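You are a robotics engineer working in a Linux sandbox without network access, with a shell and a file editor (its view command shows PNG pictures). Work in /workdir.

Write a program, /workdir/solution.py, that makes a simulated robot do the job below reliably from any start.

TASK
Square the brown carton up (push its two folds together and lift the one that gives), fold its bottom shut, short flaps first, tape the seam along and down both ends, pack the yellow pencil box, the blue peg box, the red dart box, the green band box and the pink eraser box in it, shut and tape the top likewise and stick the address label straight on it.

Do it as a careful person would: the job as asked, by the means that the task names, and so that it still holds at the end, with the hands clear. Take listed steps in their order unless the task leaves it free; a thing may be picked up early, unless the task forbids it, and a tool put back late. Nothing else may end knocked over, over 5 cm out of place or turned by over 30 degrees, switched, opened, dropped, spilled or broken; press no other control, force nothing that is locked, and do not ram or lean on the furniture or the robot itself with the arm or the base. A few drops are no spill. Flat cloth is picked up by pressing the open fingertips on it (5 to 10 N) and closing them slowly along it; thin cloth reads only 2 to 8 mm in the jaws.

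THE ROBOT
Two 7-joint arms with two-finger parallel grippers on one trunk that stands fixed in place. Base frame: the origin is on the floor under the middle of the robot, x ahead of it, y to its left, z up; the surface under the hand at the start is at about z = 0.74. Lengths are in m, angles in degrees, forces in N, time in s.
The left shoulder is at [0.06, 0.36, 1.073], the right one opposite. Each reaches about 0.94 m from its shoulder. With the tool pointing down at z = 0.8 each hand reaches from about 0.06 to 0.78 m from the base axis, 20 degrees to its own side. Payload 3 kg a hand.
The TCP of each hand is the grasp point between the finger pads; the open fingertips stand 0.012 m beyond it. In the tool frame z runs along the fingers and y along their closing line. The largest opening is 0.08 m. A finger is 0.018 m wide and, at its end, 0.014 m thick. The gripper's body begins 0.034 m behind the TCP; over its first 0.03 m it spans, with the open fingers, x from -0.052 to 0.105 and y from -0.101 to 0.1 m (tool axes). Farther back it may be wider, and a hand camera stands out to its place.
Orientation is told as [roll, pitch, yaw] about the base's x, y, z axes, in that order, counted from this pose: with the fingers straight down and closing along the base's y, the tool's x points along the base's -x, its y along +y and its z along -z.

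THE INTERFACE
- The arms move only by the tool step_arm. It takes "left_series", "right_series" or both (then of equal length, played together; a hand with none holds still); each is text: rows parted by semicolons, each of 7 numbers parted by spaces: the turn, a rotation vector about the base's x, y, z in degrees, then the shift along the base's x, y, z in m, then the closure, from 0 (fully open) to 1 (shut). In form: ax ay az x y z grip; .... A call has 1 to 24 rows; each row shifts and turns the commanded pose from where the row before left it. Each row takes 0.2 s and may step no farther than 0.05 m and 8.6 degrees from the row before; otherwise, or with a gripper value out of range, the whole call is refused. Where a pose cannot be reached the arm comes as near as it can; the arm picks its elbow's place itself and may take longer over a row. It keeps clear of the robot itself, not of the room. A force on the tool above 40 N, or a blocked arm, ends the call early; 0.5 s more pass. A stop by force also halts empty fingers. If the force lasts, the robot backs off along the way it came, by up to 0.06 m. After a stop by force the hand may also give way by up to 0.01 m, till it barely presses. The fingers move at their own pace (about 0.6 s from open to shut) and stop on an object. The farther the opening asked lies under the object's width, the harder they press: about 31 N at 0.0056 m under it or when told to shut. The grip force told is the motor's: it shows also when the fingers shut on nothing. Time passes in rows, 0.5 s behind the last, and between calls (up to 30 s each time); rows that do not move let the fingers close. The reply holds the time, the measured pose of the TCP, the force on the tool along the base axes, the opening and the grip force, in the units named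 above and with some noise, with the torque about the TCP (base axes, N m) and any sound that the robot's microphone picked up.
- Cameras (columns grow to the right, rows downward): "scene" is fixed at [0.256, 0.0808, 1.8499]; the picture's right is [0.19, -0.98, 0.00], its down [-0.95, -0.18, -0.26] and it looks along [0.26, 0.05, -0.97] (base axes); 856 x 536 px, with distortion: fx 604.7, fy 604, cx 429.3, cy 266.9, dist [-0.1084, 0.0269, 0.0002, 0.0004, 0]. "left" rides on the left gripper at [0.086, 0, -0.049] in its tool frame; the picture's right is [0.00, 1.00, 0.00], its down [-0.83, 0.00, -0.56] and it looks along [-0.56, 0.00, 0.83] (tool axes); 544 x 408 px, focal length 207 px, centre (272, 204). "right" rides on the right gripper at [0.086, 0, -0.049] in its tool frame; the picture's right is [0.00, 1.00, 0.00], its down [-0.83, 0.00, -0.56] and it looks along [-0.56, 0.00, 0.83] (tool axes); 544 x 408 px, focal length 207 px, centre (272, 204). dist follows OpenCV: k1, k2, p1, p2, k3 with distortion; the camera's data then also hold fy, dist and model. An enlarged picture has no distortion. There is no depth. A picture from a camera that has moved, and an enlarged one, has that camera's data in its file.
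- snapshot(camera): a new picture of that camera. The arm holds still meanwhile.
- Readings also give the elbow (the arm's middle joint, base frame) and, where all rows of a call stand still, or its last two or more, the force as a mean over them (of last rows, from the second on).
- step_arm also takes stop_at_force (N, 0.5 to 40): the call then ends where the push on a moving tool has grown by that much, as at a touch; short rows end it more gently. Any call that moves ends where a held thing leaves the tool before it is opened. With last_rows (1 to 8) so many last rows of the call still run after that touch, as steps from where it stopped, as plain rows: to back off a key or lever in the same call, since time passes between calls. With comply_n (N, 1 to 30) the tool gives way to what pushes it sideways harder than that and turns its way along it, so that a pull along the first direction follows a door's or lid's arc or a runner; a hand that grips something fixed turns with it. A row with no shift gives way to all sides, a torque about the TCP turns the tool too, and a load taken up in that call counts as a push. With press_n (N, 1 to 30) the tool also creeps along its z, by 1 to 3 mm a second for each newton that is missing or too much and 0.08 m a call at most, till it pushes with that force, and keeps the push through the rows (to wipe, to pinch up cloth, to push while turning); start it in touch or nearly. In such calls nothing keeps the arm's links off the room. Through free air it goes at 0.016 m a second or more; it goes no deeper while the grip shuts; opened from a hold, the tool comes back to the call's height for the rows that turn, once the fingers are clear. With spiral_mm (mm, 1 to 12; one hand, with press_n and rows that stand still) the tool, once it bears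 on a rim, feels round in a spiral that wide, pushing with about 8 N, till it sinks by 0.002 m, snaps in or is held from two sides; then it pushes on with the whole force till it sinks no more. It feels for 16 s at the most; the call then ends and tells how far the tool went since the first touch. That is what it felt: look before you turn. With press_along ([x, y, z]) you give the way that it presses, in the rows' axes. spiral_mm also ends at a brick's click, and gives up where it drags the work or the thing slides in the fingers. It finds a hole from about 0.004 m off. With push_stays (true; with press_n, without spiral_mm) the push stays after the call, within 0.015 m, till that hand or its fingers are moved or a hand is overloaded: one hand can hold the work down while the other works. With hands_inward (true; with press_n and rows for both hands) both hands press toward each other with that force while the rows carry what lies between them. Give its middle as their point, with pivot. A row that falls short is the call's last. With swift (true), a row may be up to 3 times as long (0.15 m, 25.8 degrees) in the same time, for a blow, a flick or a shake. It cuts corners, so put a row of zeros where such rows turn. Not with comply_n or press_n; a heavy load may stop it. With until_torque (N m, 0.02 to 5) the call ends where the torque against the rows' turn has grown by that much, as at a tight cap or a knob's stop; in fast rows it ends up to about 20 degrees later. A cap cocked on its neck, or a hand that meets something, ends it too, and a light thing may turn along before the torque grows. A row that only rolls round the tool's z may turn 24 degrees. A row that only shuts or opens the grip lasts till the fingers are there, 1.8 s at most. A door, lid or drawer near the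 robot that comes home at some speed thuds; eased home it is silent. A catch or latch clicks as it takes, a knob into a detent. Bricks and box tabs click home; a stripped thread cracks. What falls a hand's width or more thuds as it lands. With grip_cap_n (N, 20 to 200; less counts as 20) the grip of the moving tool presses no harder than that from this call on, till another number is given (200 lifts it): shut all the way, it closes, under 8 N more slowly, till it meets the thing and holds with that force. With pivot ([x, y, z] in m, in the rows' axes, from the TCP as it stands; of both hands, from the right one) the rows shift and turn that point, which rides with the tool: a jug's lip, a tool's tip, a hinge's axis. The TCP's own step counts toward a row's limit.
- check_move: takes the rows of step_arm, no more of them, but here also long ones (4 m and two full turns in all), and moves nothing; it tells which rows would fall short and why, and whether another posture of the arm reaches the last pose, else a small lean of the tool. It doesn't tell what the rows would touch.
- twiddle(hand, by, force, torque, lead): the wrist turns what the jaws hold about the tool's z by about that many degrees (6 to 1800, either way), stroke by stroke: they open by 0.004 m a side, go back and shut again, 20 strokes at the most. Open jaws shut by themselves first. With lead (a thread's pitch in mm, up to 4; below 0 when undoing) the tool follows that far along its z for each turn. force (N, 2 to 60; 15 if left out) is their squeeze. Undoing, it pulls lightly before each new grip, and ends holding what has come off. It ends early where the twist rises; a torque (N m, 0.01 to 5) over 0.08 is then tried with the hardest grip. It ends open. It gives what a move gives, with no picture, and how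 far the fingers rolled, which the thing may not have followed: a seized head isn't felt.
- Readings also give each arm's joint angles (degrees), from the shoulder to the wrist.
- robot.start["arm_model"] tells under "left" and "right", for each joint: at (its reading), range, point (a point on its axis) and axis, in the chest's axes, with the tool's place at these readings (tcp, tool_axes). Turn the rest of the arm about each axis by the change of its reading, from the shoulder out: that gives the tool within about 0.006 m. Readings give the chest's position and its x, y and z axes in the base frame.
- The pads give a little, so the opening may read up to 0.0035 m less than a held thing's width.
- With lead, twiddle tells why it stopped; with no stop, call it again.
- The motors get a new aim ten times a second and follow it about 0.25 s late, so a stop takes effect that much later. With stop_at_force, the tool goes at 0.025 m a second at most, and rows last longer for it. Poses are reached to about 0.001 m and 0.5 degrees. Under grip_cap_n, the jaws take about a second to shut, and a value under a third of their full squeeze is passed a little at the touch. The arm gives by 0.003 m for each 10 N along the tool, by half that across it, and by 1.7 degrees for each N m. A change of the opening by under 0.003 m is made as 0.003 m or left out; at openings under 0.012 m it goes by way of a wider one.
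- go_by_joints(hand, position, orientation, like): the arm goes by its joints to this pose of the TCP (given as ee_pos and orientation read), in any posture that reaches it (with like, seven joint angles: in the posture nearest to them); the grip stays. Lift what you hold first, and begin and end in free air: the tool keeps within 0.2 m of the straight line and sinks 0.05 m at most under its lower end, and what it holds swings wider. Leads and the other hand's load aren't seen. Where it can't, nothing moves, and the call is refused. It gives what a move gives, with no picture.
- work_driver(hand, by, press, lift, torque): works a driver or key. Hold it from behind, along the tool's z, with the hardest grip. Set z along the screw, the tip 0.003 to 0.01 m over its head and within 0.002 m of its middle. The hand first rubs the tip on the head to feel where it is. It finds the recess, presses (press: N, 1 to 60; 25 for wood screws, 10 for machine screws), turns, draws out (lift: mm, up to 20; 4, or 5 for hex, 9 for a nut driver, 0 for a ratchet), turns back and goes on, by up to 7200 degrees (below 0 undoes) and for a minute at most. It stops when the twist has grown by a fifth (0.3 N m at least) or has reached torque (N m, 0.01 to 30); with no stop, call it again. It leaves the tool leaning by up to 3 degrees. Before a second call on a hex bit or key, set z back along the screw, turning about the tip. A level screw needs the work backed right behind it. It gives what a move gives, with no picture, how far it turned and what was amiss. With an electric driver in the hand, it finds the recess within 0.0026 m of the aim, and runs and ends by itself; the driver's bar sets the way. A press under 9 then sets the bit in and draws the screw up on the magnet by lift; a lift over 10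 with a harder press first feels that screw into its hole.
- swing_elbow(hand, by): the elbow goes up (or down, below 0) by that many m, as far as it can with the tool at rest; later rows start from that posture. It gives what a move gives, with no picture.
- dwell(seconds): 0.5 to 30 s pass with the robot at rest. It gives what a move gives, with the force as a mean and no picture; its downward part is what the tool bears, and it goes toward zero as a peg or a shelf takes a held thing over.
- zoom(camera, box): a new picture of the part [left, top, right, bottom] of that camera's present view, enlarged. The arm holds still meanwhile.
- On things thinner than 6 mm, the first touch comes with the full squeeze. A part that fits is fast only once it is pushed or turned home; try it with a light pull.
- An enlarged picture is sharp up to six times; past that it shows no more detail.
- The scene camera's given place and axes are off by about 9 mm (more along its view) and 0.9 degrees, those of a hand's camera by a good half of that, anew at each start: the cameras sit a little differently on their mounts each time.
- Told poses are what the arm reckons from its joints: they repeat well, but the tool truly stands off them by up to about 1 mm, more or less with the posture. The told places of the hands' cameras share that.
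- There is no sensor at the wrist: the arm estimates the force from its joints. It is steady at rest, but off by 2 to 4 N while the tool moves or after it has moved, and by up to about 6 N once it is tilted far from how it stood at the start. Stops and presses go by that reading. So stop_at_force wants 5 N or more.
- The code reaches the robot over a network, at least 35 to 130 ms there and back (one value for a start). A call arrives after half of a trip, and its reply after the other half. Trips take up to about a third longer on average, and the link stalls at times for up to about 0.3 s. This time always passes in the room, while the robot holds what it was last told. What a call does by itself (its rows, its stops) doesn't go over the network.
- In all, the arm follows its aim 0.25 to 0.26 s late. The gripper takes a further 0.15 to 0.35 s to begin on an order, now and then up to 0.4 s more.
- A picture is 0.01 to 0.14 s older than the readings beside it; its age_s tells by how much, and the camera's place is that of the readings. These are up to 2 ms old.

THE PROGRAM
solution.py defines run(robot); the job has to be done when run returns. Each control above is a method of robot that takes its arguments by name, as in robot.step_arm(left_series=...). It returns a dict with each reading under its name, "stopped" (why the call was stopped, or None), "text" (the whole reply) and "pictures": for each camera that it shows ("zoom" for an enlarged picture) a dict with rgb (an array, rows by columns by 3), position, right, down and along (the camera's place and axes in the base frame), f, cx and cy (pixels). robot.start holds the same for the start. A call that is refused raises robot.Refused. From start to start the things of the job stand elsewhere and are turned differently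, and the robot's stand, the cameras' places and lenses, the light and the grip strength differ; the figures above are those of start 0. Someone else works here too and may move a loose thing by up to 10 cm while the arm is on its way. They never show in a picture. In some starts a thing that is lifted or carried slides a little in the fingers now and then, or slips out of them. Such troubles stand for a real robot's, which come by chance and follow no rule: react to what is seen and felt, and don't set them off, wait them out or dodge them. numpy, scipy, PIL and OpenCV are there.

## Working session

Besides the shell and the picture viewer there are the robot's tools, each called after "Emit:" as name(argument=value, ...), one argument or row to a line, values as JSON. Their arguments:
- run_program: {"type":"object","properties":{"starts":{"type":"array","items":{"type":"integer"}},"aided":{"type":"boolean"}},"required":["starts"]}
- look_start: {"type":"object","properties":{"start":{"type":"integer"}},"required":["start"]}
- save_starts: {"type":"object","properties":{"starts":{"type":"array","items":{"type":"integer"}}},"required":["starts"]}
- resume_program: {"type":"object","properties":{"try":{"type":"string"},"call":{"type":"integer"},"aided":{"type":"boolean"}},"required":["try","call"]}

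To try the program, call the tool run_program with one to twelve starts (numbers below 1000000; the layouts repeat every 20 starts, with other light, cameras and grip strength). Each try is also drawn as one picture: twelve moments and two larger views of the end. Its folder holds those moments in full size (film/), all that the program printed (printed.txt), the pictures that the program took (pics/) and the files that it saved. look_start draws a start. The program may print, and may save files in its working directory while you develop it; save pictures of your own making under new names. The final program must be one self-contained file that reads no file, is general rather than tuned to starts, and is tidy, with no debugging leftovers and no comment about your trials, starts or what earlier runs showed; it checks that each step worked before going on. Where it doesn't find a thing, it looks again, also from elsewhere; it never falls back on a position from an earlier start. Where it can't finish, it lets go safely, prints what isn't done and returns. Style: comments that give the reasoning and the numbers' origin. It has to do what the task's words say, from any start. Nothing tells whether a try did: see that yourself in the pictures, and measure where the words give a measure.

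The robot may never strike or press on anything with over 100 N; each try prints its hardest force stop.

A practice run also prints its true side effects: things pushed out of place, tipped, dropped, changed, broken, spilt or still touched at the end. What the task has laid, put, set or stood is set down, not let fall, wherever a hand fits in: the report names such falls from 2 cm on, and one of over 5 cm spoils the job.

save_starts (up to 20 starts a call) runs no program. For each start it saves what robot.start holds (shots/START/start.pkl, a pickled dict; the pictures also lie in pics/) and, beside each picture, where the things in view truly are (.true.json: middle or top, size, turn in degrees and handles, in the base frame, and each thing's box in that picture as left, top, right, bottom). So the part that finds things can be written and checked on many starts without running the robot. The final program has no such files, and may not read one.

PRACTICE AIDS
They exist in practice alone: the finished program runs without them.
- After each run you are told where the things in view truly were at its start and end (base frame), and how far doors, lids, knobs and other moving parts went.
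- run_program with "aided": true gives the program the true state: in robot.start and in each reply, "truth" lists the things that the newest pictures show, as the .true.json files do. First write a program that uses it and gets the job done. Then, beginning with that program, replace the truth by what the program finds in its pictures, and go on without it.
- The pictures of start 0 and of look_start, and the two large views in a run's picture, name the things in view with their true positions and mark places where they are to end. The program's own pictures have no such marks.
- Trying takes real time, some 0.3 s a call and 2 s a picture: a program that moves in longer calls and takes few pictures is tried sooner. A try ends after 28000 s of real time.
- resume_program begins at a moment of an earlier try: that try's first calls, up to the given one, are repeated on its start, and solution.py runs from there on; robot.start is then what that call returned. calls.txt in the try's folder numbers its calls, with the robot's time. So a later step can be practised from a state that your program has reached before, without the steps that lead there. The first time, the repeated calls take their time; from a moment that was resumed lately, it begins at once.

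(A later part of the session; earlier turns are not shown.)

View /workdir/pics/m.png

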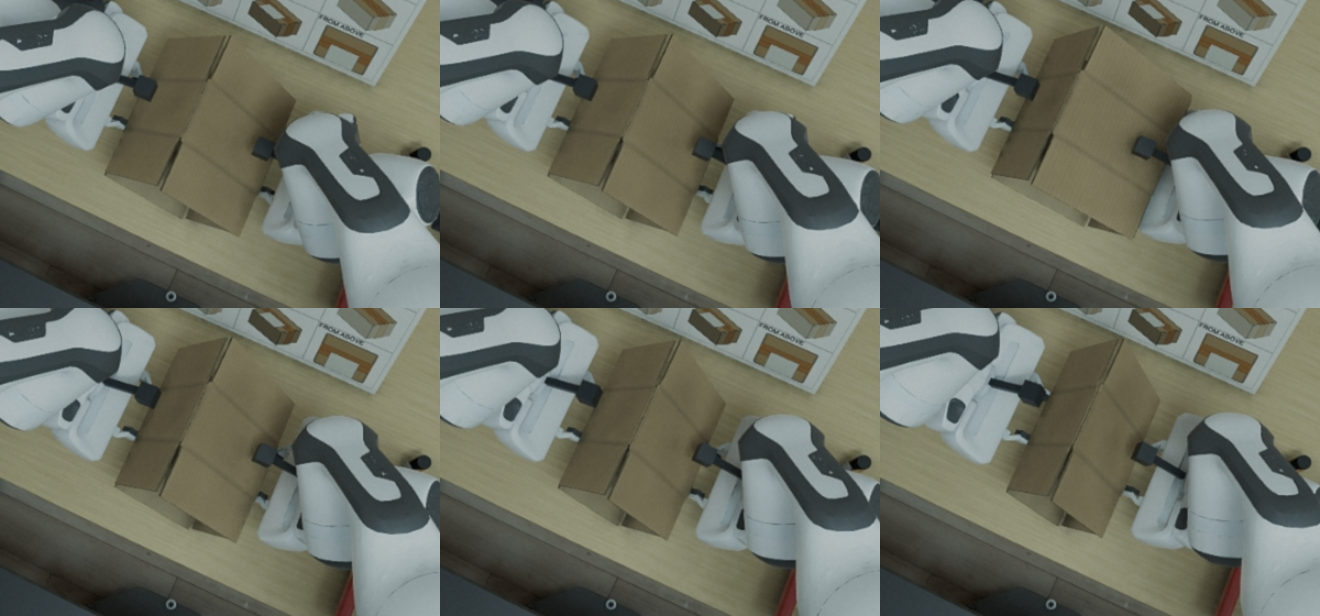

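```bash
cd /workdir; wc -l dev/core.py dev/motion.py dev/things.py dev/vision.py dev/job.py dev/stub.py dev/devlib.py; cat dev/mk.sh; cat dev/core.py dev/motion.py
```

```text
  196 dev/core.py
  198 dev/motion.py
   92 dev/things.py
  440 dev/vision.py
  688 dev/job.py
   89 dev/stub.py
   52 dev/devlib.py
 1755 total
#!/bin/bash
# development build: stdin may override things (LAST, def setup(job) -> index of first step); STATE=run:step resumes from a saved state
cd /workdir; { cat dev/core.py dev/motion.py dev/things.py dev/vision.py dev/devlib.py dev/stub.py dev/job.py; echo; echo 'Eyes=TrueEyes; LAST=99
def setup(j): return 0'
if [ -n "$STATE" ]; then python3 dev/state.py $STATE; fi
cat -; cat <<'F'
def run(robot):
    j=Job(robot); j.eyes.job=j; k=setup(j)
    for i,(name,step) in enumerate(j.steps()):
        if i<k or i>LAST: continue
        j.now=name; t=robot.dwell(seconds=.5)['time']; print('##',i,name,f"t={t:.0f}")
        if not globals().get('DRY'): pickle.dump(dump_state(j,t),open(f'state{i}.pkl','wb'))
        try: step()
        except Failed as e: print('ABORT',e); j.show(); j.q(); j.look(A(.48,0,.85),.9); return
F
} > solution.py
import math
from functools import cached_property
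from itertools import combinations, permutations

import cv2
import numpy as np
from scipy.optimize import least_squares
from scipy.spatial.transform import Rotation

# ---------------------------------------------------------------- geometry

X, Y, Z = np.eye(3)
DOWN = np.diag([-1.0, 1.0, -1.0])  # tool axes at roll = pitch = yaw = 0
TABLE = 0.74


def vec(*values):
    return np.array(values, float)


def unit(v):
    return np.asarray(v, float) / np.linalg.norm(v)


def sin(degrees):
    return np.sin(np.radians(degrees))


def cos(degrees):
    return np.cos(np.radians(degrees))


def heading(degrees):
    return vec(cos(degrees), sin(degrees), 0)


def bearing(way):
    return np.degrees(np.arctan2(way[1], way[0]))


def wrap(degrees, period=360):
    return (degrees + period / 2) % period - period / 2


def rot(axis, degrees):
    return Rotation.from_rotvec(unit(axis) * np.radians(degrees)).as_matrix()


def turn_between(a, b):
    """Rotation vector (degrees, base axes) that takes the axes a to the axes b."""
    return Rotation.from_matrix(b @ np.swapaxes(a, -1, -2)).as_rotvec(degrees=True)


def tool_axes(z, x):
    """Tool axes with the fingers along z and the camera on the side of x."""
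    z = unit(z)
    x = unit(x - z * (x @ z))
    return np.c_[x, np.cross(z, x), z]


def grid(xs, ys, zs):
    return np.array([(x, y, z) for x in xs for y in ys for z in zs], float)


def split(start, goal, step, turn):
    """Poses after start up to goal, in equal steps of at most step m and turn degrees."""
    w = turn_between(start[1], goal[1])
    n = max(1, math.ceil(max(np.linalg.norm(goal[0] - start[0]) / step, np.linalg.norm(w) / turn) - 1e-6))
    return n, lambda f: (start[0] + (goal[0] - start[0]) * f,
                         Rotation.from_rotvec(w * f, degrees=True).as_matrix() @ start[1])


class Failed(Exception):
    """A step did not work; the text says what was seen or felt."""


class NoWay(Failed):
    """No clear way leads to a pose; nothing has moved."""


class Lost(Failed):
    """What a hand carried has slipped out of it."""


# ---------------------------------------------------------------- arm model
# step_arm keeps the arms off each other but not off the room, and the room's wall runs
# close by the left shoulder. So the program carries a model of the arms and chooses, before
# each stretch of work, a posture from which that stretch stays clear of everything.

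# Link lengths and ranges are those of robot.start["arm_model"] with all joints turned to zero.
JOINT_LOW = vec(-164, -99, -164, 6, -164, -33, -209)
JOINT_HIGH = vec(164, 99, 164, 174, 164, 179, 119)
UPPER_ARM, FOREARM, WRIST = vec(0.0825, 0, 0.316), vec(-0.0825, 0, 0.384), vec(-0.088, 0, 0.207)

# Balls (x, y, z, radius) that fill the right arm's outline, link by link; the left arm is its
# mirror image. Each list is told from the joint that carries it, the last from the TCP.
LINK_BALLS = [np.array(balls) for balls in (
    [(0, 0.06, 0, 0.062), (0, -0.06, 0, 0.062), (0, 0, -0.1, 0.062)],
    [(0, 0, 0.1, 0.062), (0, 0, 0.16, 0.06), (0, 0, 0.22, 0.06)],
    [(0, 0.068, 0, 0.056), (0, 0, 0, 0.056), (0, -0.068, 0, 0.056), (-0.05, 0, -0.04, 0.055)],
    [(-0.05, 0, 0.04, 0.055), (-0.0825, 0, 0.1, 0.06), (-0.0825, 0, 0.16, 0.06)],
    [(0, 0.04, -0.18, 0.05), (0, 0.075, -0.13, 0.035), (0, 0.09, -0.08, 0.033), (0, 0.075, 0, 0.055)],
    [(0, 0, 0, 0.052), (-0.045, 0, 0, 0.05), (-0.088, 0, -0.035, 0.048), (-0.088, 0, 0.01, 0.048)],
    [(0, y, z, 0.024) for y in (-0.08, -0.04, 0, 0.04, 0.08) for z in (-0.056, -0.085)]
    + [(0.092, 0, -0.066, 0.026), (-0.04, 0, -0.063, 0.02), (0, 0, -0.125, 0.046), (0, 0, -0.16, 0.046)])]
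SHOULDER_BALLS = 6  # so many of them make up the shoulder and the upper arm,
ARM_BALLS = 21  # and so many the arm without its hand


def about(axis, degrees):
    """Stack of rotations about the y (1) or z (2) axis."""
    c, s = cos(degrees), sin(degrees)
    m = np.zeros(np.shape(c) + (3, 3))
    i, j = (axis + 1) % 3, (axis + 2) % 3
    m[..., axis, axis], m[..., i, i], m[..., j, j], m[..., j, i], m[..., i, j] = 1, c, c, s, -s
    return m


def joint_margin(q):
    return np.minimum(q - JOINT_LOW, JOINT_HIGH - q).min(-1)


class Arm:
    """One arm: its model, the pose it was last told and what it carries."""

    def __init__(self, name, chest):
        self.name = name
        self.sign = 1 if name == "right" else -1
        self.shoulder = chest + vec(0.06, -0.36 * self.sign, 0)
        self.load = np.zeros((0, 4))  # balls round what the hand holds, in tool axes
        self.held = 0.0  # the width of that thing
        self.pose = self.grip = None  # as last told
        self.joints = self.measured = self.force = self.moment = self.width = self.squeeze = None  # as last read

    def carry(self, balls=()):
        """Note what the hand holds from now on; with no balls, that it is empty."""
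        self.load = np.reshape(balls, (-1, 4))
        self.held = self.width if len(self.load) else 0.0

    def links(self, q):
        """Origin and axes of each link, for any stack of postures."""
        axes, R = [], np.eye(3)
        for i in range(7):
            R = R @ (about(1, q[..., i]) if i % 2 else about(2, self.sign * q[..., i]))
            axes.append(R)
        shoulder = self.shoulder + np.zeros(q.shape[:-1] + (3,))
        elbow = shoulder + axes[2] @ UPPER_ARM
        wrist = elbow + axes[3] @ FOREARM
        return [shoulder, shoulder, elbow, elbow, wrist, wrist, wrist + axes[5] @ WRIST], axes

    def balls(self, q):
        """Centres and radii of the balls round the arm and its load."""
        sets = [b * vec(1, self.sign, 1, 1) for b in LINK_BALLS]
        sets[-1] = np.r_[sets[-1], [(0, k * (self.width / 2 + 0.005), -0.005, 0.017) for k in (1, -1)], self.load]
        centres = [o[..., None, :] + b[:, :3] @ np.swapaxes(R, -1, -2) for o, R, b in zip(*self.links(q), sets)]
        return np.concatenate(centres, -2), np.concatenate(sets)[:, 3]

    def postures(self, pose):
        """All postures that reach a pose, in closed form, for every second degree of the last joint."""
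        q7 = np.arange(JOINT_LOW[6], JOINT_HIGH[6], 2.0)
        hand = pose[1] @ about(2, -self.sign * q7)
        reach = pose[0] - self.shoulder - hand @ WRIST
        upper, fore = np.linalg.norm(UPPER_ARM), np.linalg.norm(FOREARM)
        with np.errstate(invalid="ignore"):  # out of reach gives NaN, which the last line drops
            q4 = np.degrees(np.arccos(((reach ** 2).sum(1) - upper ** 2 - fore ** 2) / (2 * upper * fore))
                            + np.arcsin(UPPER_ARM[0] / upper) - np.arcsin(FOREARM[0] / fore))
            a, b = about(1, -q4) @ UPPER_ARM + FOREARM, np.einsum("nji,nj->ni", hand, reach)
            roll = np.degrees(np.arcsin(-b[:, 1] / a[:, 0]))
            found = []
            for q5 in (roll, 180 - roll):
                q6 = np.degrees(np.arctan2(a[:, 0] * cos(q5), a[:, 2]) - np.arctan2(b[:, 0], b[:, 2]))
                m = hand @ np.swapaxes(about(1, q4) @ about(2, q5) @ about(1, q6), 1, 2)
                for k in (1, -1):
                    q1, q2, q3 = np.degrees([np.arctan2(k * m[:, 1, 2], k * m[:, 0, 2]), k * np.arccos(m[:, 2, 2]),
                                             np.arctan2(k * m[:, 2, 1], -k * m[:, 2, 0])])
                    found.append(np.c_[wrap(np.c_[self.sign * q1, q2, self.sign * q3, q4, self.sign * q5, q6]), q7])
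            found = np.concatenate(found)
            return found[joint_margin(found) > 0]

    def follow(self, q, poses):
        """Postures along a path of rows, which the arm follows with the least turning of its joints."""
        path = [q]
        for start, goal in zip(poses, poses[1:]):
            n, at = split(start, goal, 0.04, 8)
            for k in range(1, n + 1):
                p, R = at(k / n)
                for _ in range(2):
                    origins, axes = self.links(q)
                    spin = np.stack([A[..., 1] if i % 2 else self.sign * A[..., 2] for i, A in enumerate(axes)], -2)
                    lever = origins[6][..., None, :] - np.stack(origins[:1] * 3 + origins[3:], -2)
                    J = np.concatenate([np.cross(spin, lever), spin], -1)
                    error = np.concatenate([p - origins[6], np.radians(turn_between(axes[6], R))], -1)
                    gain = np.linalg.solve(np.swapaxes(J, -1, -2) @ J + 1e-5 * np.eye(6), error[..., None])
                    q = q + np.degrees(J @ gain)[..., 0]
                path.append(q)
        return np.stack(path, -2)


# ---------------------------------------------------------------- moving


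def gap(a, b):
    """Least distance between two sets of balls, for each posture of the first."""
    apart = np.linalg.norm(a[0][..., :, None, :] - b[0], axis=-1)
    return (apart - a[1][:, None] - b[1]).min((-1, -2))


class Mover:
    """The robot's controls in terms of poses (TCP, tool axes), with the checks that they lack."""

    def __init__(self, robot):
        self.robot = robot
        reading = robot.dwell(seconds=0.5)
        self.left, self.right = (Arm(name, np.array(reading["chest position"])) for name in ("left", "right"))
        self.arms = (self.left, self.right)
        self.sounds = []
        self.wall = 0.51  # y of the room's wall: just beside the left shoulder till it has been seen
        self.leaflet = 0.62  # x of the leaflet's foot, likewise at its nearest
        self.blocks = {}  # things that stand in the way, as (lowest corner, highest corner)
        self.read(reading)
        for arm in self.arms:
            arm.pose = arm.measured
            arm.grip = 1.0 if arm.squeeze > 5 else float(np.clip(1 - arm.width / 0.08, 0, 1))

    def read(self, reply):
        for arm in self.arms:
            turn = Rotation.from_euler("xyz", reply[arm.name + "_orientation"], degrees=True)
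            arm.measured = (np.array(reply[arm.name + "_ee_pos"]), turn.as_matrix() @ DOWN)
            arm.joints = np.array(reply[arm.name + "_joint angles"])
            arm.force = np.array(reply[arm.name + "_ft_force"])
            arm.moment = np.array(reply[arm.name + "_moment"])
            arm.width, arm.squeeze = reply[arm.name + "_width"], reply[arm.name + "_gripper_force"]
        for line in reply["text"].split("\n"):
            if line.startswith("heard"):
                self.sounds += line.split(":", 1)[1].replace(",", " ").split()
        return reply

    def other(self, arm):
        return self.right if arm is self.left else self.left

    def check(self, stopped, moved=()):
        """After a call: raise what went wrong in it."""
        if stopped:
            for arm in moved:
                arm.pose = arm.measured
        for arm in self.arms:
            if arm.width < arm.held / 2 - 0.002 or arm in moved and "left the tool" in (stopped or ""):
                arm.carry()
                raise Lost(f"what the {arm.name} hand held has slipped out of it")
        if stopped:
            raise Failed("the arm was stopped: " + stopped)

    def wait(self, seconds=0.5):
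        self.check(self.read(self.robot.dwell(seconds=seconds))["stopped"])

    def rows(self, ways, step=0.045, turn=8.0):
        """Take one hand, or both in step, through poses (TCP, axes[, closure]), by so many m and degrees a row."""
        ways = {arm: [way] if isinstance(way, tuple) else way for arm, way in ways.items()}
        lines = {arm: [] for arm in ways}
        for i in range(len(next(iter(ways.values())))):
            legs = {arm: split(lines[arm][-1] if i else arm.pose, way[i], step, turn) for arm, way in ways.items()}
            n = max(leg[0] for leg in legs.values())
            for arm, way in ways.items():
                grip = way[i][2] if len(way[i]) > 2 else lines[arm][-1][2] if i else arm.grip
                lines[arm] += [(*legs[arm][1](k / n), grip) for k in range(1, n + 1)]
        self.audit(lines)  # DEV
        for first in range(0, len(next(iter(lines.values()))), 24):
            series = {}
            for arm, line in lines.items():
                text = []
                for p, R, arm.grip in line[first:first + 24]:
                    text.append(" ".join(f"{v:.6f}" for v in (*turn_between(arm.pose[1], R), *(p - arm.pose[0]), arm.grip)))
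                    arm.pose = (p, R)
                series[arm.name + "_series"] = "; ".join(text)
            self.check(self.read(self.robot.step_arm(**series))["stopped"], lines)

    def line(self, arm, poses, **options):
        self.rows({arm: poses}, **options)

    def shift(self, arm, by, **options):
        self.line(arm, (arm.pose[0] + by, arm.pose[1]), **options)

    def jaws(self, arm, opening):
        """Set the opening (m) and wait for the fingers."""
        self.line(arm, (*arm.pose, 1 - opening / 0.08))
        self.wait()

    def off_leaflet(self, points):
        """Distance from the leaflet, a sheet of 0.297 m that leans back by 27 degrees."""
        x, z = points[..., 0], points[..., 2] - TABLE
        return np.maximum(cos(27) * (self.leaflet - x) + sin(27) * z, z - 0.297 * cos(27))

    def room(self, arm, q, in_transit, against=None):
        """Clearance of postures, 1 being ample and 0 a touch or a joint at its end.

        At work the hand is meant to be near things, so then only the arm is kept off them.
        against gives postures of the other arm, where it will not stay as it is.
        """
        centres, radii = arm.balls(q)
        x, y, z = np.moveaxis(centres, -1, 0)
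        free = self.off_leaflet(centres)
        free = np.minimum(free, z - TABLE - 0.08)  # the label feeder is the tallest of the low things
        free = np.minimum(free, x + 0.2)  # what stands behind the robot is never seen
        for low, high in self.blocks.values():
            free = np.minimum(free, np.linalg.norm(np.clip(centres, low, high) - centres, axis=-1))
        free = (free - radii)[..., :None if in_transit else ARM_BALLS].min(-1)
        own = np.linalg.norm(centres[..., ARM_BALLS - 4:, None, :] - centres[..., None, :SHOULDER_BALLS, :], axis=-1)
        own = (own - radii[ARM_BALLS - 4:, None] - radii[:SHOULDER_BALLS]).min((-1, -2))
        other = self.other(arm)
        apart = np.min([gap((centres, radii), other.balls(p)) for p in ([other.joints] if against is None else against)], 0)
        # Nearer than about 0.02 m to itself the robot swings an elbow away, on the left into the wall.
        return np.stack([joint_margin(q) / 20, (self.wall - (y + radii).max(-1)) / 0.025, free / 0.03,
                         (own - 0.015) / 0.04, (apart - 0.02) / 0.04])

    def is_clear(self, arm, postures):
        """Whether the straight way in joint space through postures is free. Its ends may lie near things."""
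        if min(map(joint_margin, postures[1:])) < 2:
            return False
        way = np.concatenate([np.linspace(a, b, 4 + int(np.abs(b - a).max() / 5)) for a, b in zip(postures, postures[1:])])
        tcp = arm.links(way)[0][6]
        gone = np.r_[0, np.cumsum(np.linalg.norm(np.diff(tcp, axis=0), axis=1))]
        room = self.room(arm, way, True)[1:]
        needed = np.minimum(0.4, np.minimum(room[:, :1] + gone / 0.15, room[:, -1:] + (gone[-1] - gone) / 0.15))
        return (room > needed - 0.1).all() and tcp[:, 2].min() > min(tcp[0, 2], tcp[-1, 2]) - 0.03

    def choose(self, arm, poses, against=None):
        """Postures for the first pose, ranked by the clearance on the rows through the others."""
        q = arm.postures(poses[0])
        q = q[(np.abs(q[:, 0]) < 100) & (np.abs(q[:, 2]) < 130)]  # upper arm neither behind the back nor wrung
        if not len(q):
            return q, q[:, 0]
        q = q[::max(1, len(q) // 70)]
        path = arm.follow(q, poses)
        keep = np.unique(np.linspace(0, path.shape[1] - 1, 12).round().astype(int))
        clear = np.minimum(self.room(arm, path[:, keep], False, against).min((0, 2)), joint_margin(path).min(1) / 20)
        # A joint that whirls on a short row tells of a singular posture, where the model can't be trusted.
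        clear = np.minimum(clear, (32 - np.abs(np.diff(path, axis=1)).max((1, 2), initial=0)) / 16)
        order = np.argsort(np.abs(q - arm.joints).sum(1) / 2000 + np.abs(q[:, 2]) / 300 - np.minimum(clear, 1))
        return q[order], clear[order]

    def reach(self, arm, poses, against=None):
        """Go through free air to the first pose, in a posture that suits the rows through the others."""
        poses = [poses] if isinstance(poses, tuple) else poses
        options, clear = self.choose(arm, poses, against)
        goals = options[clear > max(0, clear.max(initial=0) - 0.35)][:6]
        self.plan_note(arm, options, clear, poses, against)  # DEV
        for _ in range(3):
            ways = self.ways(arm, goals, poses[0])
            way = next((w for w in ways if self.is_clear(arm, [arm.joints] + w)), None)
            if way is None:
                break
            try:
                for q in way:
                    self.swing(arm, q)
                return
            except self.robot.Refused as refusal:
                print("  !refused", refusal, np.round(arm.joints), np.round(q))  # DEV
                goals = goals[np.abs(goals - way[-1]).max(1) > 10]
        raise NoWay(f"the {arm.name} arm finds no clear way to {np.round(poses[0][0], 2)}")

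    def swing(self, arm, goal):
        """Go straight in joint space, in pieces so nearly straight for the tool that go_by_joints keeps to them."""
        start = arm.joints
        origins, axes = arm.links(start + (goal - start) * np.linspace(0, 1, 9)[:, None])
        tcp, R = origins[6], axes[6][-1]
        if np.linalg.norm(tcp - np.linspace(tcp[0], tcp[-1], 9), axis=1).max() < 0.12 and \
                tcp[:, 2].min() > min(tcp[0, 2], tcp[-1, 2]) - 0.03 and np.abs(goal - start).max() < 150:
            angles = Rotation.from_matrix(R @ DOWN).as_euler("xyz", degrees=True)
            try:
                reply = self.read(self.robot.go_by_joints(
                    hand=arm.name, position=tcp[-1].tolist(), orientation=angles.tolist(), like=goal.tolist()))
            except self.robot.Refused:  # it refuses wide turns of a loaded hand, but not their halves
                if np.abs(goal - start).max() < 25:
                    raise
            else:
                arm.pose = (tcp[-1], R)
                self.way_note(arm, goal)  # DEV
                return self.check(reply["stopped"], [arm])
        self.swing(arm, (start + goal) / 2)
        self.swing(arm, goal)

    def ways(self, arm, goals, pose):
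        """Ways to the goal postures: straight first, then over higher poses, then by wider and wider detours."""
        yield from ([q] for q in goals)
        for rise in (0.06, 0.12, 0.2):
            above_start = arm.follow(arm.joints, [arm.pose, (arm.pose[0] + rise * Z, arm.pose[1])])[-1]
            for q in goals:
                above_goal = arm.follow(q, [pose, (pose[0] + rise * Z, pose[1])])[-1]
                yield from ([above_goal, q], [above_start, q], [above_start, above_goal, q])
        chance = np.random.default_rng(0)
        for spread in np.linspace(8, 50, 120):
            for q in goals[:3]:
                ends = [arm.follow(p, [at, (at[0] + 0.05 * Z, at[1])])[-1] for p, at in ((arm.joints, arm.pose), (q, pose))]
                yield [ends[0], np.mean(ends, 0) + chance.normal(0, spread, 7), ends[1], q]
```

```bash
cd /workdir; cat dev/things.py; sed -n 1,330p dev/job.py
```

```text
# ---------------------------------------------------------------- the things of the job
# Sizes are those of this carton, these boxes, this gun and this label, in m.

LONG, SHORT, CARD, FLAP = 0.2, 0.14, 0.0035, 0.07  # walls from crease to crease, thickness, flaps
SHORT_CREASE, LONG_CREASE = 0.042, 0.0455  # the flaps' creases, from the middle of the walls
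SLIT = 0.003  # the flaps end so far short of their walls' folds
RIM = LONG_CREASE + FLAP  # from there to the edge of an unfolded flap
LID = LONG_CREASE + CARD  # and to the face of a shut end
# Length, width, height; the hue and least depth of its colour; its place in the carton, along the seam toward the robot.
BOXES = {
    "yellow pencil box": ((0.094, 0.046, 0.020), (84, 0.6), -0.045),
    "blue peg box": ((0.080, 0.044, 0.032), (-132, 0.4), 0.003),
    "red dart box": ((0.090, 0.034, 0.022), (5, 0.4), 0.048),
    "green band box": ((0.054, 0.046, 0.034), (150, 0.3), -0.043),
    "pink eraser box": ((0.050, 0.040, 0.026), (-28, 0.2), 0.045),
}
TRAY_RIM = TABLE + 0.012
LABEL_LENGTH, LABEL_WIDTH = 0.114, 0.076
FEEDER_WIDTH, FEEDER_TOP, FEEDER_SETBACK = 0.12, TABLE + 0.075, 0.026  # its middle lies behind the label's
# The gun is told from its roller: along the handle toward the head, across it toward the roll.
GUN_GRIP = (-0.174, 0.034)  # as near to its middle of mass as the handle goes
GUN_HANDLE = 0.022  # its thickness between the jaws
GUN_MIDDLE = TABLE + 0.028  # height of the handle's middle where it lies on its side
GUN_BALLS = [(0, 0, 0.03), (-0.04, 0.02, 0.03), (-0.104, 0.059, 0.058), (-0.23, 0.034, 0.02), (-0.275, 0.034, 0.02)]
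# Its red parts as it lies, from the table under the grip: the handle's upper half and the face of the hub.
GUN_RED = [grid((-0.116, 0.016), (-0.01, 0.01), (TABLE + 0.028, TABLE + 0.039)),
           np.array([vec(0.0724, 0.027, TABLE + 0.054) + 0.036 * heading(a) for a in range(0, 360, 15)])]
# The wrist leans toward the head by 8 degrees, which keeps its joints off their ends while taping.
GUN_IN_HAND = (rot(Y, -8) @ vec(GUN_GRIP[0], -GUN_GRIP[1], 0), rot(Y, -8))  # roller and axes, in tool axes
FLAT, LYING, STANDING = "flat", "lying", "standing"


class Carton:
    """The carton: flat or lying on a short wall, with the end in work toward the robot, or standing with it up.

    u points to that end, s along the long walls (when it stands, toward the robot), n across them (then
    to the right), and m along the short walls, skew degrees off n. flaps[end, side] holds the folds:
    end 0 is the one in work, and the sides are those toward s, -s, n and -n.
    """

    def __init__(self, x, y, yaw, skew, stance, flaps=np.zeros((2, 4))):
        self.x, self.y, self.yaw, self.skew, self.stance = x, y, yaw, skew, stance
        self.flaps = np.array(flaps, float)
        self.depth = LID - CARD / 2 if self.flaps[1].min() > 80 else RIM  # to the other end
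        front = -heading(yaw)
        right = vec(-front[1], front[0], 0)
        if stance == STANDING:
            self.u, self.s, self.n, height = Z, front, right, self.depth
        elif stance == LYING:
            self.u, self.s, self.n = front, right * sin(skew) - Z * cos(skew), right * cos(skew) + Z * sin(skew)
            height = CARD + LONG / 2 * cos(skew)
        else:
            self.u, self.s, self.n, height = front, right, Z, CARD + SHORT / 2 * cos(skew)
        self.m = self.n * cos(skew) + self.s * sin(skew)
        self.centre = vec(x, y, TABLE + height)
        self.axes = np.c_[self.s, self.n, self.u]
        self.top = self.centre + self.u * LID

    def but(self, **changes):
        return Carton(**{**{k: getattr(self, k) for k in ("x", "y", "yaw", "skew", "stance", "flaps")}, **changes})

    def folded(self, sides, degrees):
        flaps = self.flaps.copy()
        flaps[0, sides] = degrees
        return self.but(flaps=flaps)

    def wall(self, side):
        """Middle of a wall's inner face, the way along it, its inward normal, its length and its flaps' crease."""
        k = 1 - 2 * (side % 2)
        if side < 2:
            outward = self.s * cos(self.skew) - self.n * sin(self.skew)
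            return self.centre + k * self.s * LONG / 2, self.m, -k * outward, SHORT, SHORT_CREASE
        return self.centre + k * self.m * SHORT / 2, self.s, -k * self.n, LONG, LONG_CREASE

    def corners(self):
        reach = LID if self.flaps[0].min() > 80 else RIM
        box = grid((-LONG / 2 - CARD, LONG / 2 + CARD), (-SHORT / 2 - CARD, SHORT / 2 + CARD), (-self.depth, reach))
        return self.centre + box @ np.array([self.s, self.m, self.u])

    def slabs(self):
        """Walls and flaps, each as a corner and the three edges from there."""
        slabs = []
        for side in range(4):
            middle, way, inward, length, crease = self.wall(side)
            slabs.append((middle - way * length / 2 - self.u * crease, way * length, self.u * 2 * crease, -inward * CARD))
            length -= 2 * SLIT
            for end, a in zip((self.u, -self.u), self.flaps[:, side]):
                slabs.append((middle - way * length / 2 + end * crease, way * length,
                              (end * cos(a) + inward * sin(a)) * FLAP, (end * sin(a) - inward * cos(a)) * CARD))
        return np.array(slabs)


# ---------------------------------------------------------------- the job

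TIP = vec(0, 0, 0.012)  # the fingertips, in tool axes,
TIP_EDGE = vec(0.009, 0, 0.012)  # and their edge on the camera's side
OPEN, SHUT = 0.0, 1.0
WORK_Y = 0.05  # here both arms reach all round the carton, between the tray and the gun


def closure(opening):
    return float(np.clip(1 - opening / 0.08, 0, 1))


def leaning(outward, degrees, camera):
    """Tool axes of a hand that points down, its wrist leaning toward outward."""
    return tool_axes(-outward * sin(degrees) - Z * cos(degrees), camera)


def lowest_tip(R):
    """From the TCP to the lowest corner of the shut fingertips."""
    corners = grid((-0.009, 0.009), (-0.014, 0.014), (0.012,)) @ R.T
    return corners[corners[:, 2].argmin()]


def raised(pose, by):
    return (pose[0] + by * Z if np.isscalar(by) else pose[0] + by, *pose[1:])


def flap_edge(carton, side, along, degrees, radius=FLAP):
    """Point on the outer face of a flap that is folded in by degrees, radius from its crease.

    At the flap's edge it lies up to 0.002 m deep in the card: a fingertip that presses so on
    the edge leads the flap by friction, and keeps the light carton from sliding away.
    """
    middle, way, inward, _, crease = carton.wall(side)
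    if radius == FLAP:
        radius -= min(0.002, 0.0012 * cos(degrees) / max(sin(degrees), 0.01))
    return (middle + way * along + Z * crease + radius * (inward * sin(degrees) + Z * cos(degrees))
            + CARD * (Z * sin(degrees) - inward * cos(degrees)))


def tumble(before, after, clearance, steps):
    """Rigid moves (a function of a pose each) that turn the carton over, just clear of the table."""
    (c0, axes0, corners), (c1, axes1) = before, after
    moves = []
    for f in np.linspace(0, 1, steps):
        Q = Rotation.from_rotvec(turn_between(axes0, axes1) * f, degrees=True).as_matrix()
        c = c0 + (c1 - c0) * f
        c[2] = TABLE - ((corners - c0) @ Q.T)[:, 2].min() + clearance * min(1, 4 * f, 4 * (1 - f) + 0.1)
        moves.append(lambda pose, c=c, Q=Q: (c + Q @ (pose[0] - c0), Q @ pose[1], *pose[2:]))
    return moves


class Job(Mover):
    """The steps of the job. Each looks where its things are now, acts, and checks the outcome."""

    def __init__(self, robot):
        super().__init__(robot)
        self.eyes = Eyes(robot)
        self.carton = self.work_x = self.lane = self.feeder = None
        self.gun_home = self.gun_in_hand = self.handle_at_grasp = None
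        self.strength = 20.0  # the right hand's squeeze in N: a weak one, till it has been read
        self.seen = {}  # where each thing was last seen

    # -------- looking

    def park(self, arm):
        """Out of the other hand's way, high over its own side of the table."""
        spot = vec(0.45, -0.42 if arm is self.right else 0.32, 1.08)
        if np.linalg.norm(arm.pose[0] - spot) > 0.02:
            self.reach(arm, (spot, tool_axes(-Z, -X + 0.5 * arm.sign * Y)))

    def view(self, arm, point, side, slant, distance, size):
        """A picture of what lies round point, from that distance, slant degrees off the vertical toward side."""
        # The fingers hide what lies over 55 degrees off the tool's axis; 25 is the middle of the rest.
        R = leaning(side, slant - 25, side)
        self.reach(arm, (point + distance * (side * sin(slant) + Z * cos(slant)) - R @ CAMERA_PLACE, R))
        return self.eyes.look(arm, point, size)

    def search(self, arm, name, find, size, distance, facing=0):
        """Find a thing where it was last seen, else from higher up and from other sides."""
        spot = self.seen[name]
        for more, turn in ((0, 0), (0.1, 0), (0.1, -60 * arm.sign), (0.1, 60 * arm.sign), (0.2, 0)):
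            side = -heading(facing + turn)
            try:
                found = find(self.view(arm, spot, side, 20, distance + more, size + 4 * more))
                if found is not None and (more or np.linalg.norm((found[0] - spot)[:2]) > size / 5):
                    found = find(self.view(arm, found[0], side, 20, distance, size))
            except NoWay:
                continue
            if found is not None:
                self.seen[name] = found[0]
                return found
        raise Failed(f"the {name} is not to be seen")

    def keep(self, carton):
        self.carton = carton
        corners = carton.corners()
        self.blocks["carton"] = (corners.min(0), corners.max(0))
        return carton

    def see_carton(self, arm, side=None, slant=25):
        """Measure the carton, which is expected to be about as self.carton says."""
        expected = self.keep(self.carton)
        if expected.stance == FLAT:
            point, side, slant, distance, size = expected.centre, -X, 20, 0.3, 0.55
        elif expected.stance == LYING:  # its open end tells the most
            point, side, slant, distance, size = expected.centre + expected.u * 0.05, -X, 45, 0.32, 0.55
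        else:
            point, distance, size = vec(expected.x, expected.y, expected.corners()[:, 2].max() - 0.04), 0.25, 0.44
            side = arm.sign * expected.n if side is None else side
        for turn, more in ((0, 0), (35 * arm.sign, 0.04), (-35 * arm.sign, 0.08)):
            try:
                view = self.view(arm, point, rot(Z, turn) @ side, slant, distance + more, size + 3 * more)
            except NoWay:
                continue
            found = self.eyes.carton(view, expected)
            if found is not None:
                return self.keep(found)
        raise Failed(f"no {expected.stance} carton is to be seen where it should be")

    def survey(self):
        """Four pictures with each hand, well turned against each other, tell how the cameras sit and where things lie."""
        views = []
        for arm in (self.right, self.left):
            out = -arm.sign * Y
            for spot, lean, by, camera in ((vec(0.40, 0, 1.10) + out * 0.12, X, 12, -X),
                                           (vec(0.50, 0, 1.02) + out * 0.14, out, 12, out - 0.5 * X),
                                           (vec(0.46, 0, 1.04) + out * 0.10, out, 10, -out - 0.5 * X)):
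                self.reach(arm, (spot, leaning(lean, by, camera)))
                views.append(self.eyes.look(arm))
            self.park(arm)
            views.append(self.eyes.look(arm))
        self.keep(self.eyes.calibrate(views))
        self.wall, self.leaflet, tray = self.eyes.bounds(views)
        if not len(tray):
            raise Failed("the stock tray is not to be seen")
        for name in BOXES:
            found = self.eyes.box(views[-1], name) or self.eyes.box(views[-2], name)
            self.seen[name] = found[0] if found else tray.mean(0)
        right_side = {}
        for name, find in (("tape gun", self.eyes.gun), ("address label", self.eyes.label)):
            self.seen[name] = self.right.pose[0] * vec(1, 1, 0) + Z * TABLE
            right_side[name] = next(filter(None, map(find, views[:4])), None) or self.search(self.right, name, find, 0.5, 0.3)
            self.seen[name] = right_side[name][0]
        self.park(self.right)
        label, ahead = right_side["address label"]
        self.feeder = (label + ahead * FEEDER_SETBACK, ahead)
        # The flat carton is 0.34 m wide, and the gun's roll stands out 0.095 m from its handle.
        low, high = self.seen["tape gun"][1] + 0.095 + 0.17, tray[:, 1].min() - 0.015 - 0.17
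        self.work_x = float(np.clip(self.carton.x, 0.47, 0.52))
        self.lane = max((low + high) / 2 + 0.005, min(high - 0.035, WORK_Y))

    # -------- squaring

    def align_flat(self):
        """Slide the flat carton square before the robot, with room for a finger at each fold."""
        arm = self.left
        goal = Carton(self.work_x, self.lane, 0, 88, FLAT)
        for _ in range(8):
            carton = self.see_carton(arm)
            if abs(carton.yaw) < 4 and np.linalg.norm(goal.centre - carton.centre) < 0.012:
                return carton
            # Two fingertips 0.004 m deep (10 N) hold it better than the table does. They stand in line
            # with the creases, where it is equally thick under both.
            z, R = TABLE + 0.012 + TIP[2] - 0.004, rot(Z, wrap(carton.yaw, 180)) @ tool_axes(-Z, -Y)
            turn = float(np.clip(carton.yaw, -60, 60))
            start, end = (vec(carton.x, carton.y, z), R, OPEN), (vec(goal.x, goal.y, z), rot(Z, -turn) @ R, OPEN)
            self.reach(arm, [raised(start, 0.08), start, end])
            self.line(arm, raised(start, 0.014))
            self.line(arm, start, step=0.006)
            self.show("drag", arm)  # DEV
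            self.line(arm, [end, end], step=0.015, turn=5)
            self.show("dragged", arm)  # DEV
            self.shift(arm, Z * 0.08)
            self.keep(goal.but(yaw=carton.yaw - turn))
        raise Failed("the flat carton does not slide into place")

    def square(self):
        """Push the folds together, lift the left one, and press the tube on past square.

        The creases spring back by about 55 degrees, so it is taken to their end, 135 degrees.
        """
        flat = self.align_flat()
        e = -flat.s
        joint = vec(*(flat.centre - e * (LONG - SHORT) / 2)[:2], TABLE)  # the crease that stays on the table

        def folds(opened, rise, push, lift=0.002, slide=0.0):
            out, foot = CARD * max(sin(rise), sin(opened - rise)) - push, joint + e * slide
            # The push opens the tube only if it bears close to the seam between the layers.
            left = foot + e * (LONG * cos(rise) + out) + Z * (LONG * sin(rise) + 0.0041 + lift)
            right = foot - e * (SHORT * cos(opened - rise) + out) + Z * (SHORT * sin(opened - rise) - 0.0028 + lift)
            # The hands lean out so far that their cameras stay clear of the upper walls.
            Rl, Rr = leaning(e, max(10, min(rise, opened / 2) - 15), -e), leaning(-e, np.clip(rise - 15, 0, 56), e)
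            left, right = self.tweak(opened, left, right)  # DEV
            return {self.left: (left - Rl @ TIP_EDGE, Rl, 0.3), self.right: (right - Rr @ TIP_EDGE, Rr, 0.3)}

        def through(*states, step=0.015):
            self.rows({arm: [state[arm] for state in states] for arm in self.arms}, step=step)

        diamond = [folds(a, a / 2, 0) for a in np.linspace(32, 143, 26)[1:]]
        # As the tube springs back it is led over onto its short wall, and to the left, away from the gun.
        back = [folds(135 - 42 * f, 68 + 10 * f, 0, slide=0.09 * f) for f in np.linspace(0, 1, 9)]
        for arm in self.arms:
            self.reach(arm, [state[arm] for state in [folds(2, 0, -0.008, 0.08), folds(2, 0, 0, 0)] + diamond[::6] + back[::4]])
        through(folds(2, 0, -0.008, 0.012), step=0.04)
        through(folds(2, 0, -0.008, 0), step=0.006)
        through(folds(2, 0, 0.01, 0), step=0.006)  # the arms give: about 24 N
        self.show("push")  # DEV
        through(folds(10, 8, 0.01, 0), step=0.01)
        through(folds(16, 14, 0.002, 0), folds(24, 16, 0.001), folds(32, 18, 0), step=0.01)
        self.show("32")  # DEV
        through(*diamond)
        self.show("143")  # DEV
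        through(*back)
        self.show("back")  # DEV
        self.shift(self.right, -e * 0.035, step=0.004)
        self.shift(self.left, e * 0.035, step=0.006)
        self.rows({arm: raised(arm.pose, Z * 0.14 * (arm is self.right) - arm.sign * e * 0.05) for arm in self.arms})
        self.keep(Carton(*(joint + e * 0.033)[:2], flat.yaw, 10, LYING))
        self.park(self.right)
        if abs(self.see_carton(self.left).skew) > 35:
            raise Failed("the carton has sprung back")

    def stand_up(self, x):
        """Pinch the right long flap of the lying carton and stand it up with that end on top."""
        arm, carton = self.left, self.carton
        s, n, u = carton.axes.T
        # The fingers slant down by 35 degrees, so that the wrist can make the whole quarter turn.
        R = tool_axes(s * sin(35) - u * cos(35), -s * cos(35) - u * sin(35))
        pinch = (carton.wall(2)[0] + n * CARD / 2 + u * (RIM - 0.008) - s * 0.045, R)
        goal = carton.but(x=x, y=WORK_Y, yaw=carton.skew / 2 - 3, stance=STANDING)
        way = [move(pinch) for move in
               tumble((carton.centre, carton.axes, carton.corners()), (goal.centre, goal.axes), 0.008, 16)]
        self.reach(arm, [raised(pinch, u * 0.06 + Z * 0.06), raised(pinch, u * 0.04)] + way[::3])
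        self.line(arm, [(*raised(pinch, u * 0.04), closure(0.036)), pinch], step=0.02)
        self.jaws(arm, 0)
        self.show("pinch", arm)  # DEV
        if arm.width < 0.001:
            raise Failed("the fingers missed the flap")
        self.line(arm, way[1:], step=0.03)
        self.show("stood", arm)  # DEV
        self.jaws(arm, 0.03)
        self.shift(arm, Z * 0.06)
        self.keep(goal)
        self.see_carton(arm)

    # -------- folding

    def fold_short_flaps(self):
        """Lead each short flap in by its edge, to 115 degrees: it springs back to about 55."""
        arm = self.left
        for side in (1, 0):
            for _ in range(3):
                carton = self.carton
                start = carton.flaps[0, side]
                if start > 45:
                    break
                inward, R = carton.wall(side)[2], tool_axes(-Z, -carton.n)

                def at(a):
                    if a <= 90:
                        return flap_edge(carton, side, -0.015, a) - inward * 0.004 - R @ TIP, R, SHUT
                    # Past level the tip's rear edge bears on the flap's face.
                    return flap_edge(carton, side, -0.015, a, FLAP - 0.018) + inward * 0.014 - R @ TIP, R, SHUT

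                self.reach(arm, [raised(at(start), 0.04), at(start), at(115)])
                self.line(arm, raised(at(start), 0.012))
                self.line(arm, [at(start)] + [at(a) for a in (8, 16, 28, 40, 52, 65, 78, 90, 100, 108, 115)
                                              if a > start + 4], step=0.012)
                self.show("short", arm)  # DEV
                # Back along the arc: lifted straight, the tip would drag the carton.
                self.line(arm, [at(a) for a in (100, 90, 75, 60, 45)] + [raised(at(45), 0.045)], step=0.02)
                self.keep(carton.folded(side, 55))
                self.see_carton(arm)
            else:
                raise Failed("a short flap does not stay folded")

    def fold_right_flap(self):
        """The long flaps jam on short ones that stand up, so the left hand holds those down meanwhile."""
        left, right, carton = self.left, self.right, self.carton
        n = carton.n
        hold = (carton.centre - n * 0.033 + Z * (SHORT_CREASE + 0.0135), leaning(-n, 5, -n), closure(0.07))
        R = leaning(n, 38, n)

        def at(a):
            if a <= 90 - 38:
                return flap_edge(carton, 2, -0.07, a) - R @ TIP, R, SHUT
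            return flap_edge(carton, 2, -0.07, a, FLAP - 0.009 - 0.0012 * cos(a) / sin(a)) - R @ TIP_EDGE, R, SHUT

        self.reach(left, [raised(hold, 0.08), hold, raised(hold, 0.1), raised(hold, Z * 0.12 - n * 0.08)])
        self.line(left, raised(hold, 0.05))
        self.line(left, hold, step=0.01)
        self.show("held", left)  # DEV
        self.jaws(right, 0)
        self.reach(right, [raised(at(0), Z * 0.04 + n * 0.03), at(0), at(36)])
        self.line(right, raised(at(0), 0.012))
        self.line(right, [at(a) for a in (0, 8, 16, 26, 36)], step=0.01)
        self.show("36")  # DEV
        self.line(left, [raised(hold, 0.1), raised(hold, Z * 0.12 - n * 0.08)])
        self.line(right, [at(a) for a in (48, 60, 75, 90)], step=0.012)
        self.show("90", right)  # DEV
        self.wait(2)  # the crease sets a little while it is held
        self.line(right, [at(a) for a in (75, 60, 48, 38)] + [raised(at(38), Z * 0.04 + n * 0.02)], step=0.02)
        self.shift(right, n * 0.15 + Z * 0.08)
        self.keep(carton.folded(2, 45).folded([0, 1], 85))

    def fold_left_flap(self):
        arm, carton = self.left, self.carton
        R = leaning(carton.s, 12, carton.s)

        def at(a):
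            return flap_edge(carton, 3, 0.08, a) - carton.n * 0.004 - R @ TIP_EDGE, R, SHUT

        self.reach(arm, [raised(at(0), 0.05), at(0), at(90)])
        self.line(arm, raised(at(0), 0.012))
        self.line(arm, [at(a) for a in (0, 8, 16, 28, 40, 52, 65, 78, 90)], step=0.012)
        self.show("90", arm)  # DEV
        self.wait(2)
        self.line(arm, [at(a) for a in (75, 60, 48, 38)] + [raised(at(38), 0.02)], step=0.02)
        self.shift(arm, Z * 0.05)
        self.keep(carton.folded(3, 45))

    def fold_shut(self):
        """Short flaps, long flaps, and the left hand stays on them at the near end."""
        arm = self.left
        self.fold_short_flaps()
        for side, fold in ((2, self.fold_right_flap), (3, self.fold_left_flap)):
            fold()
```

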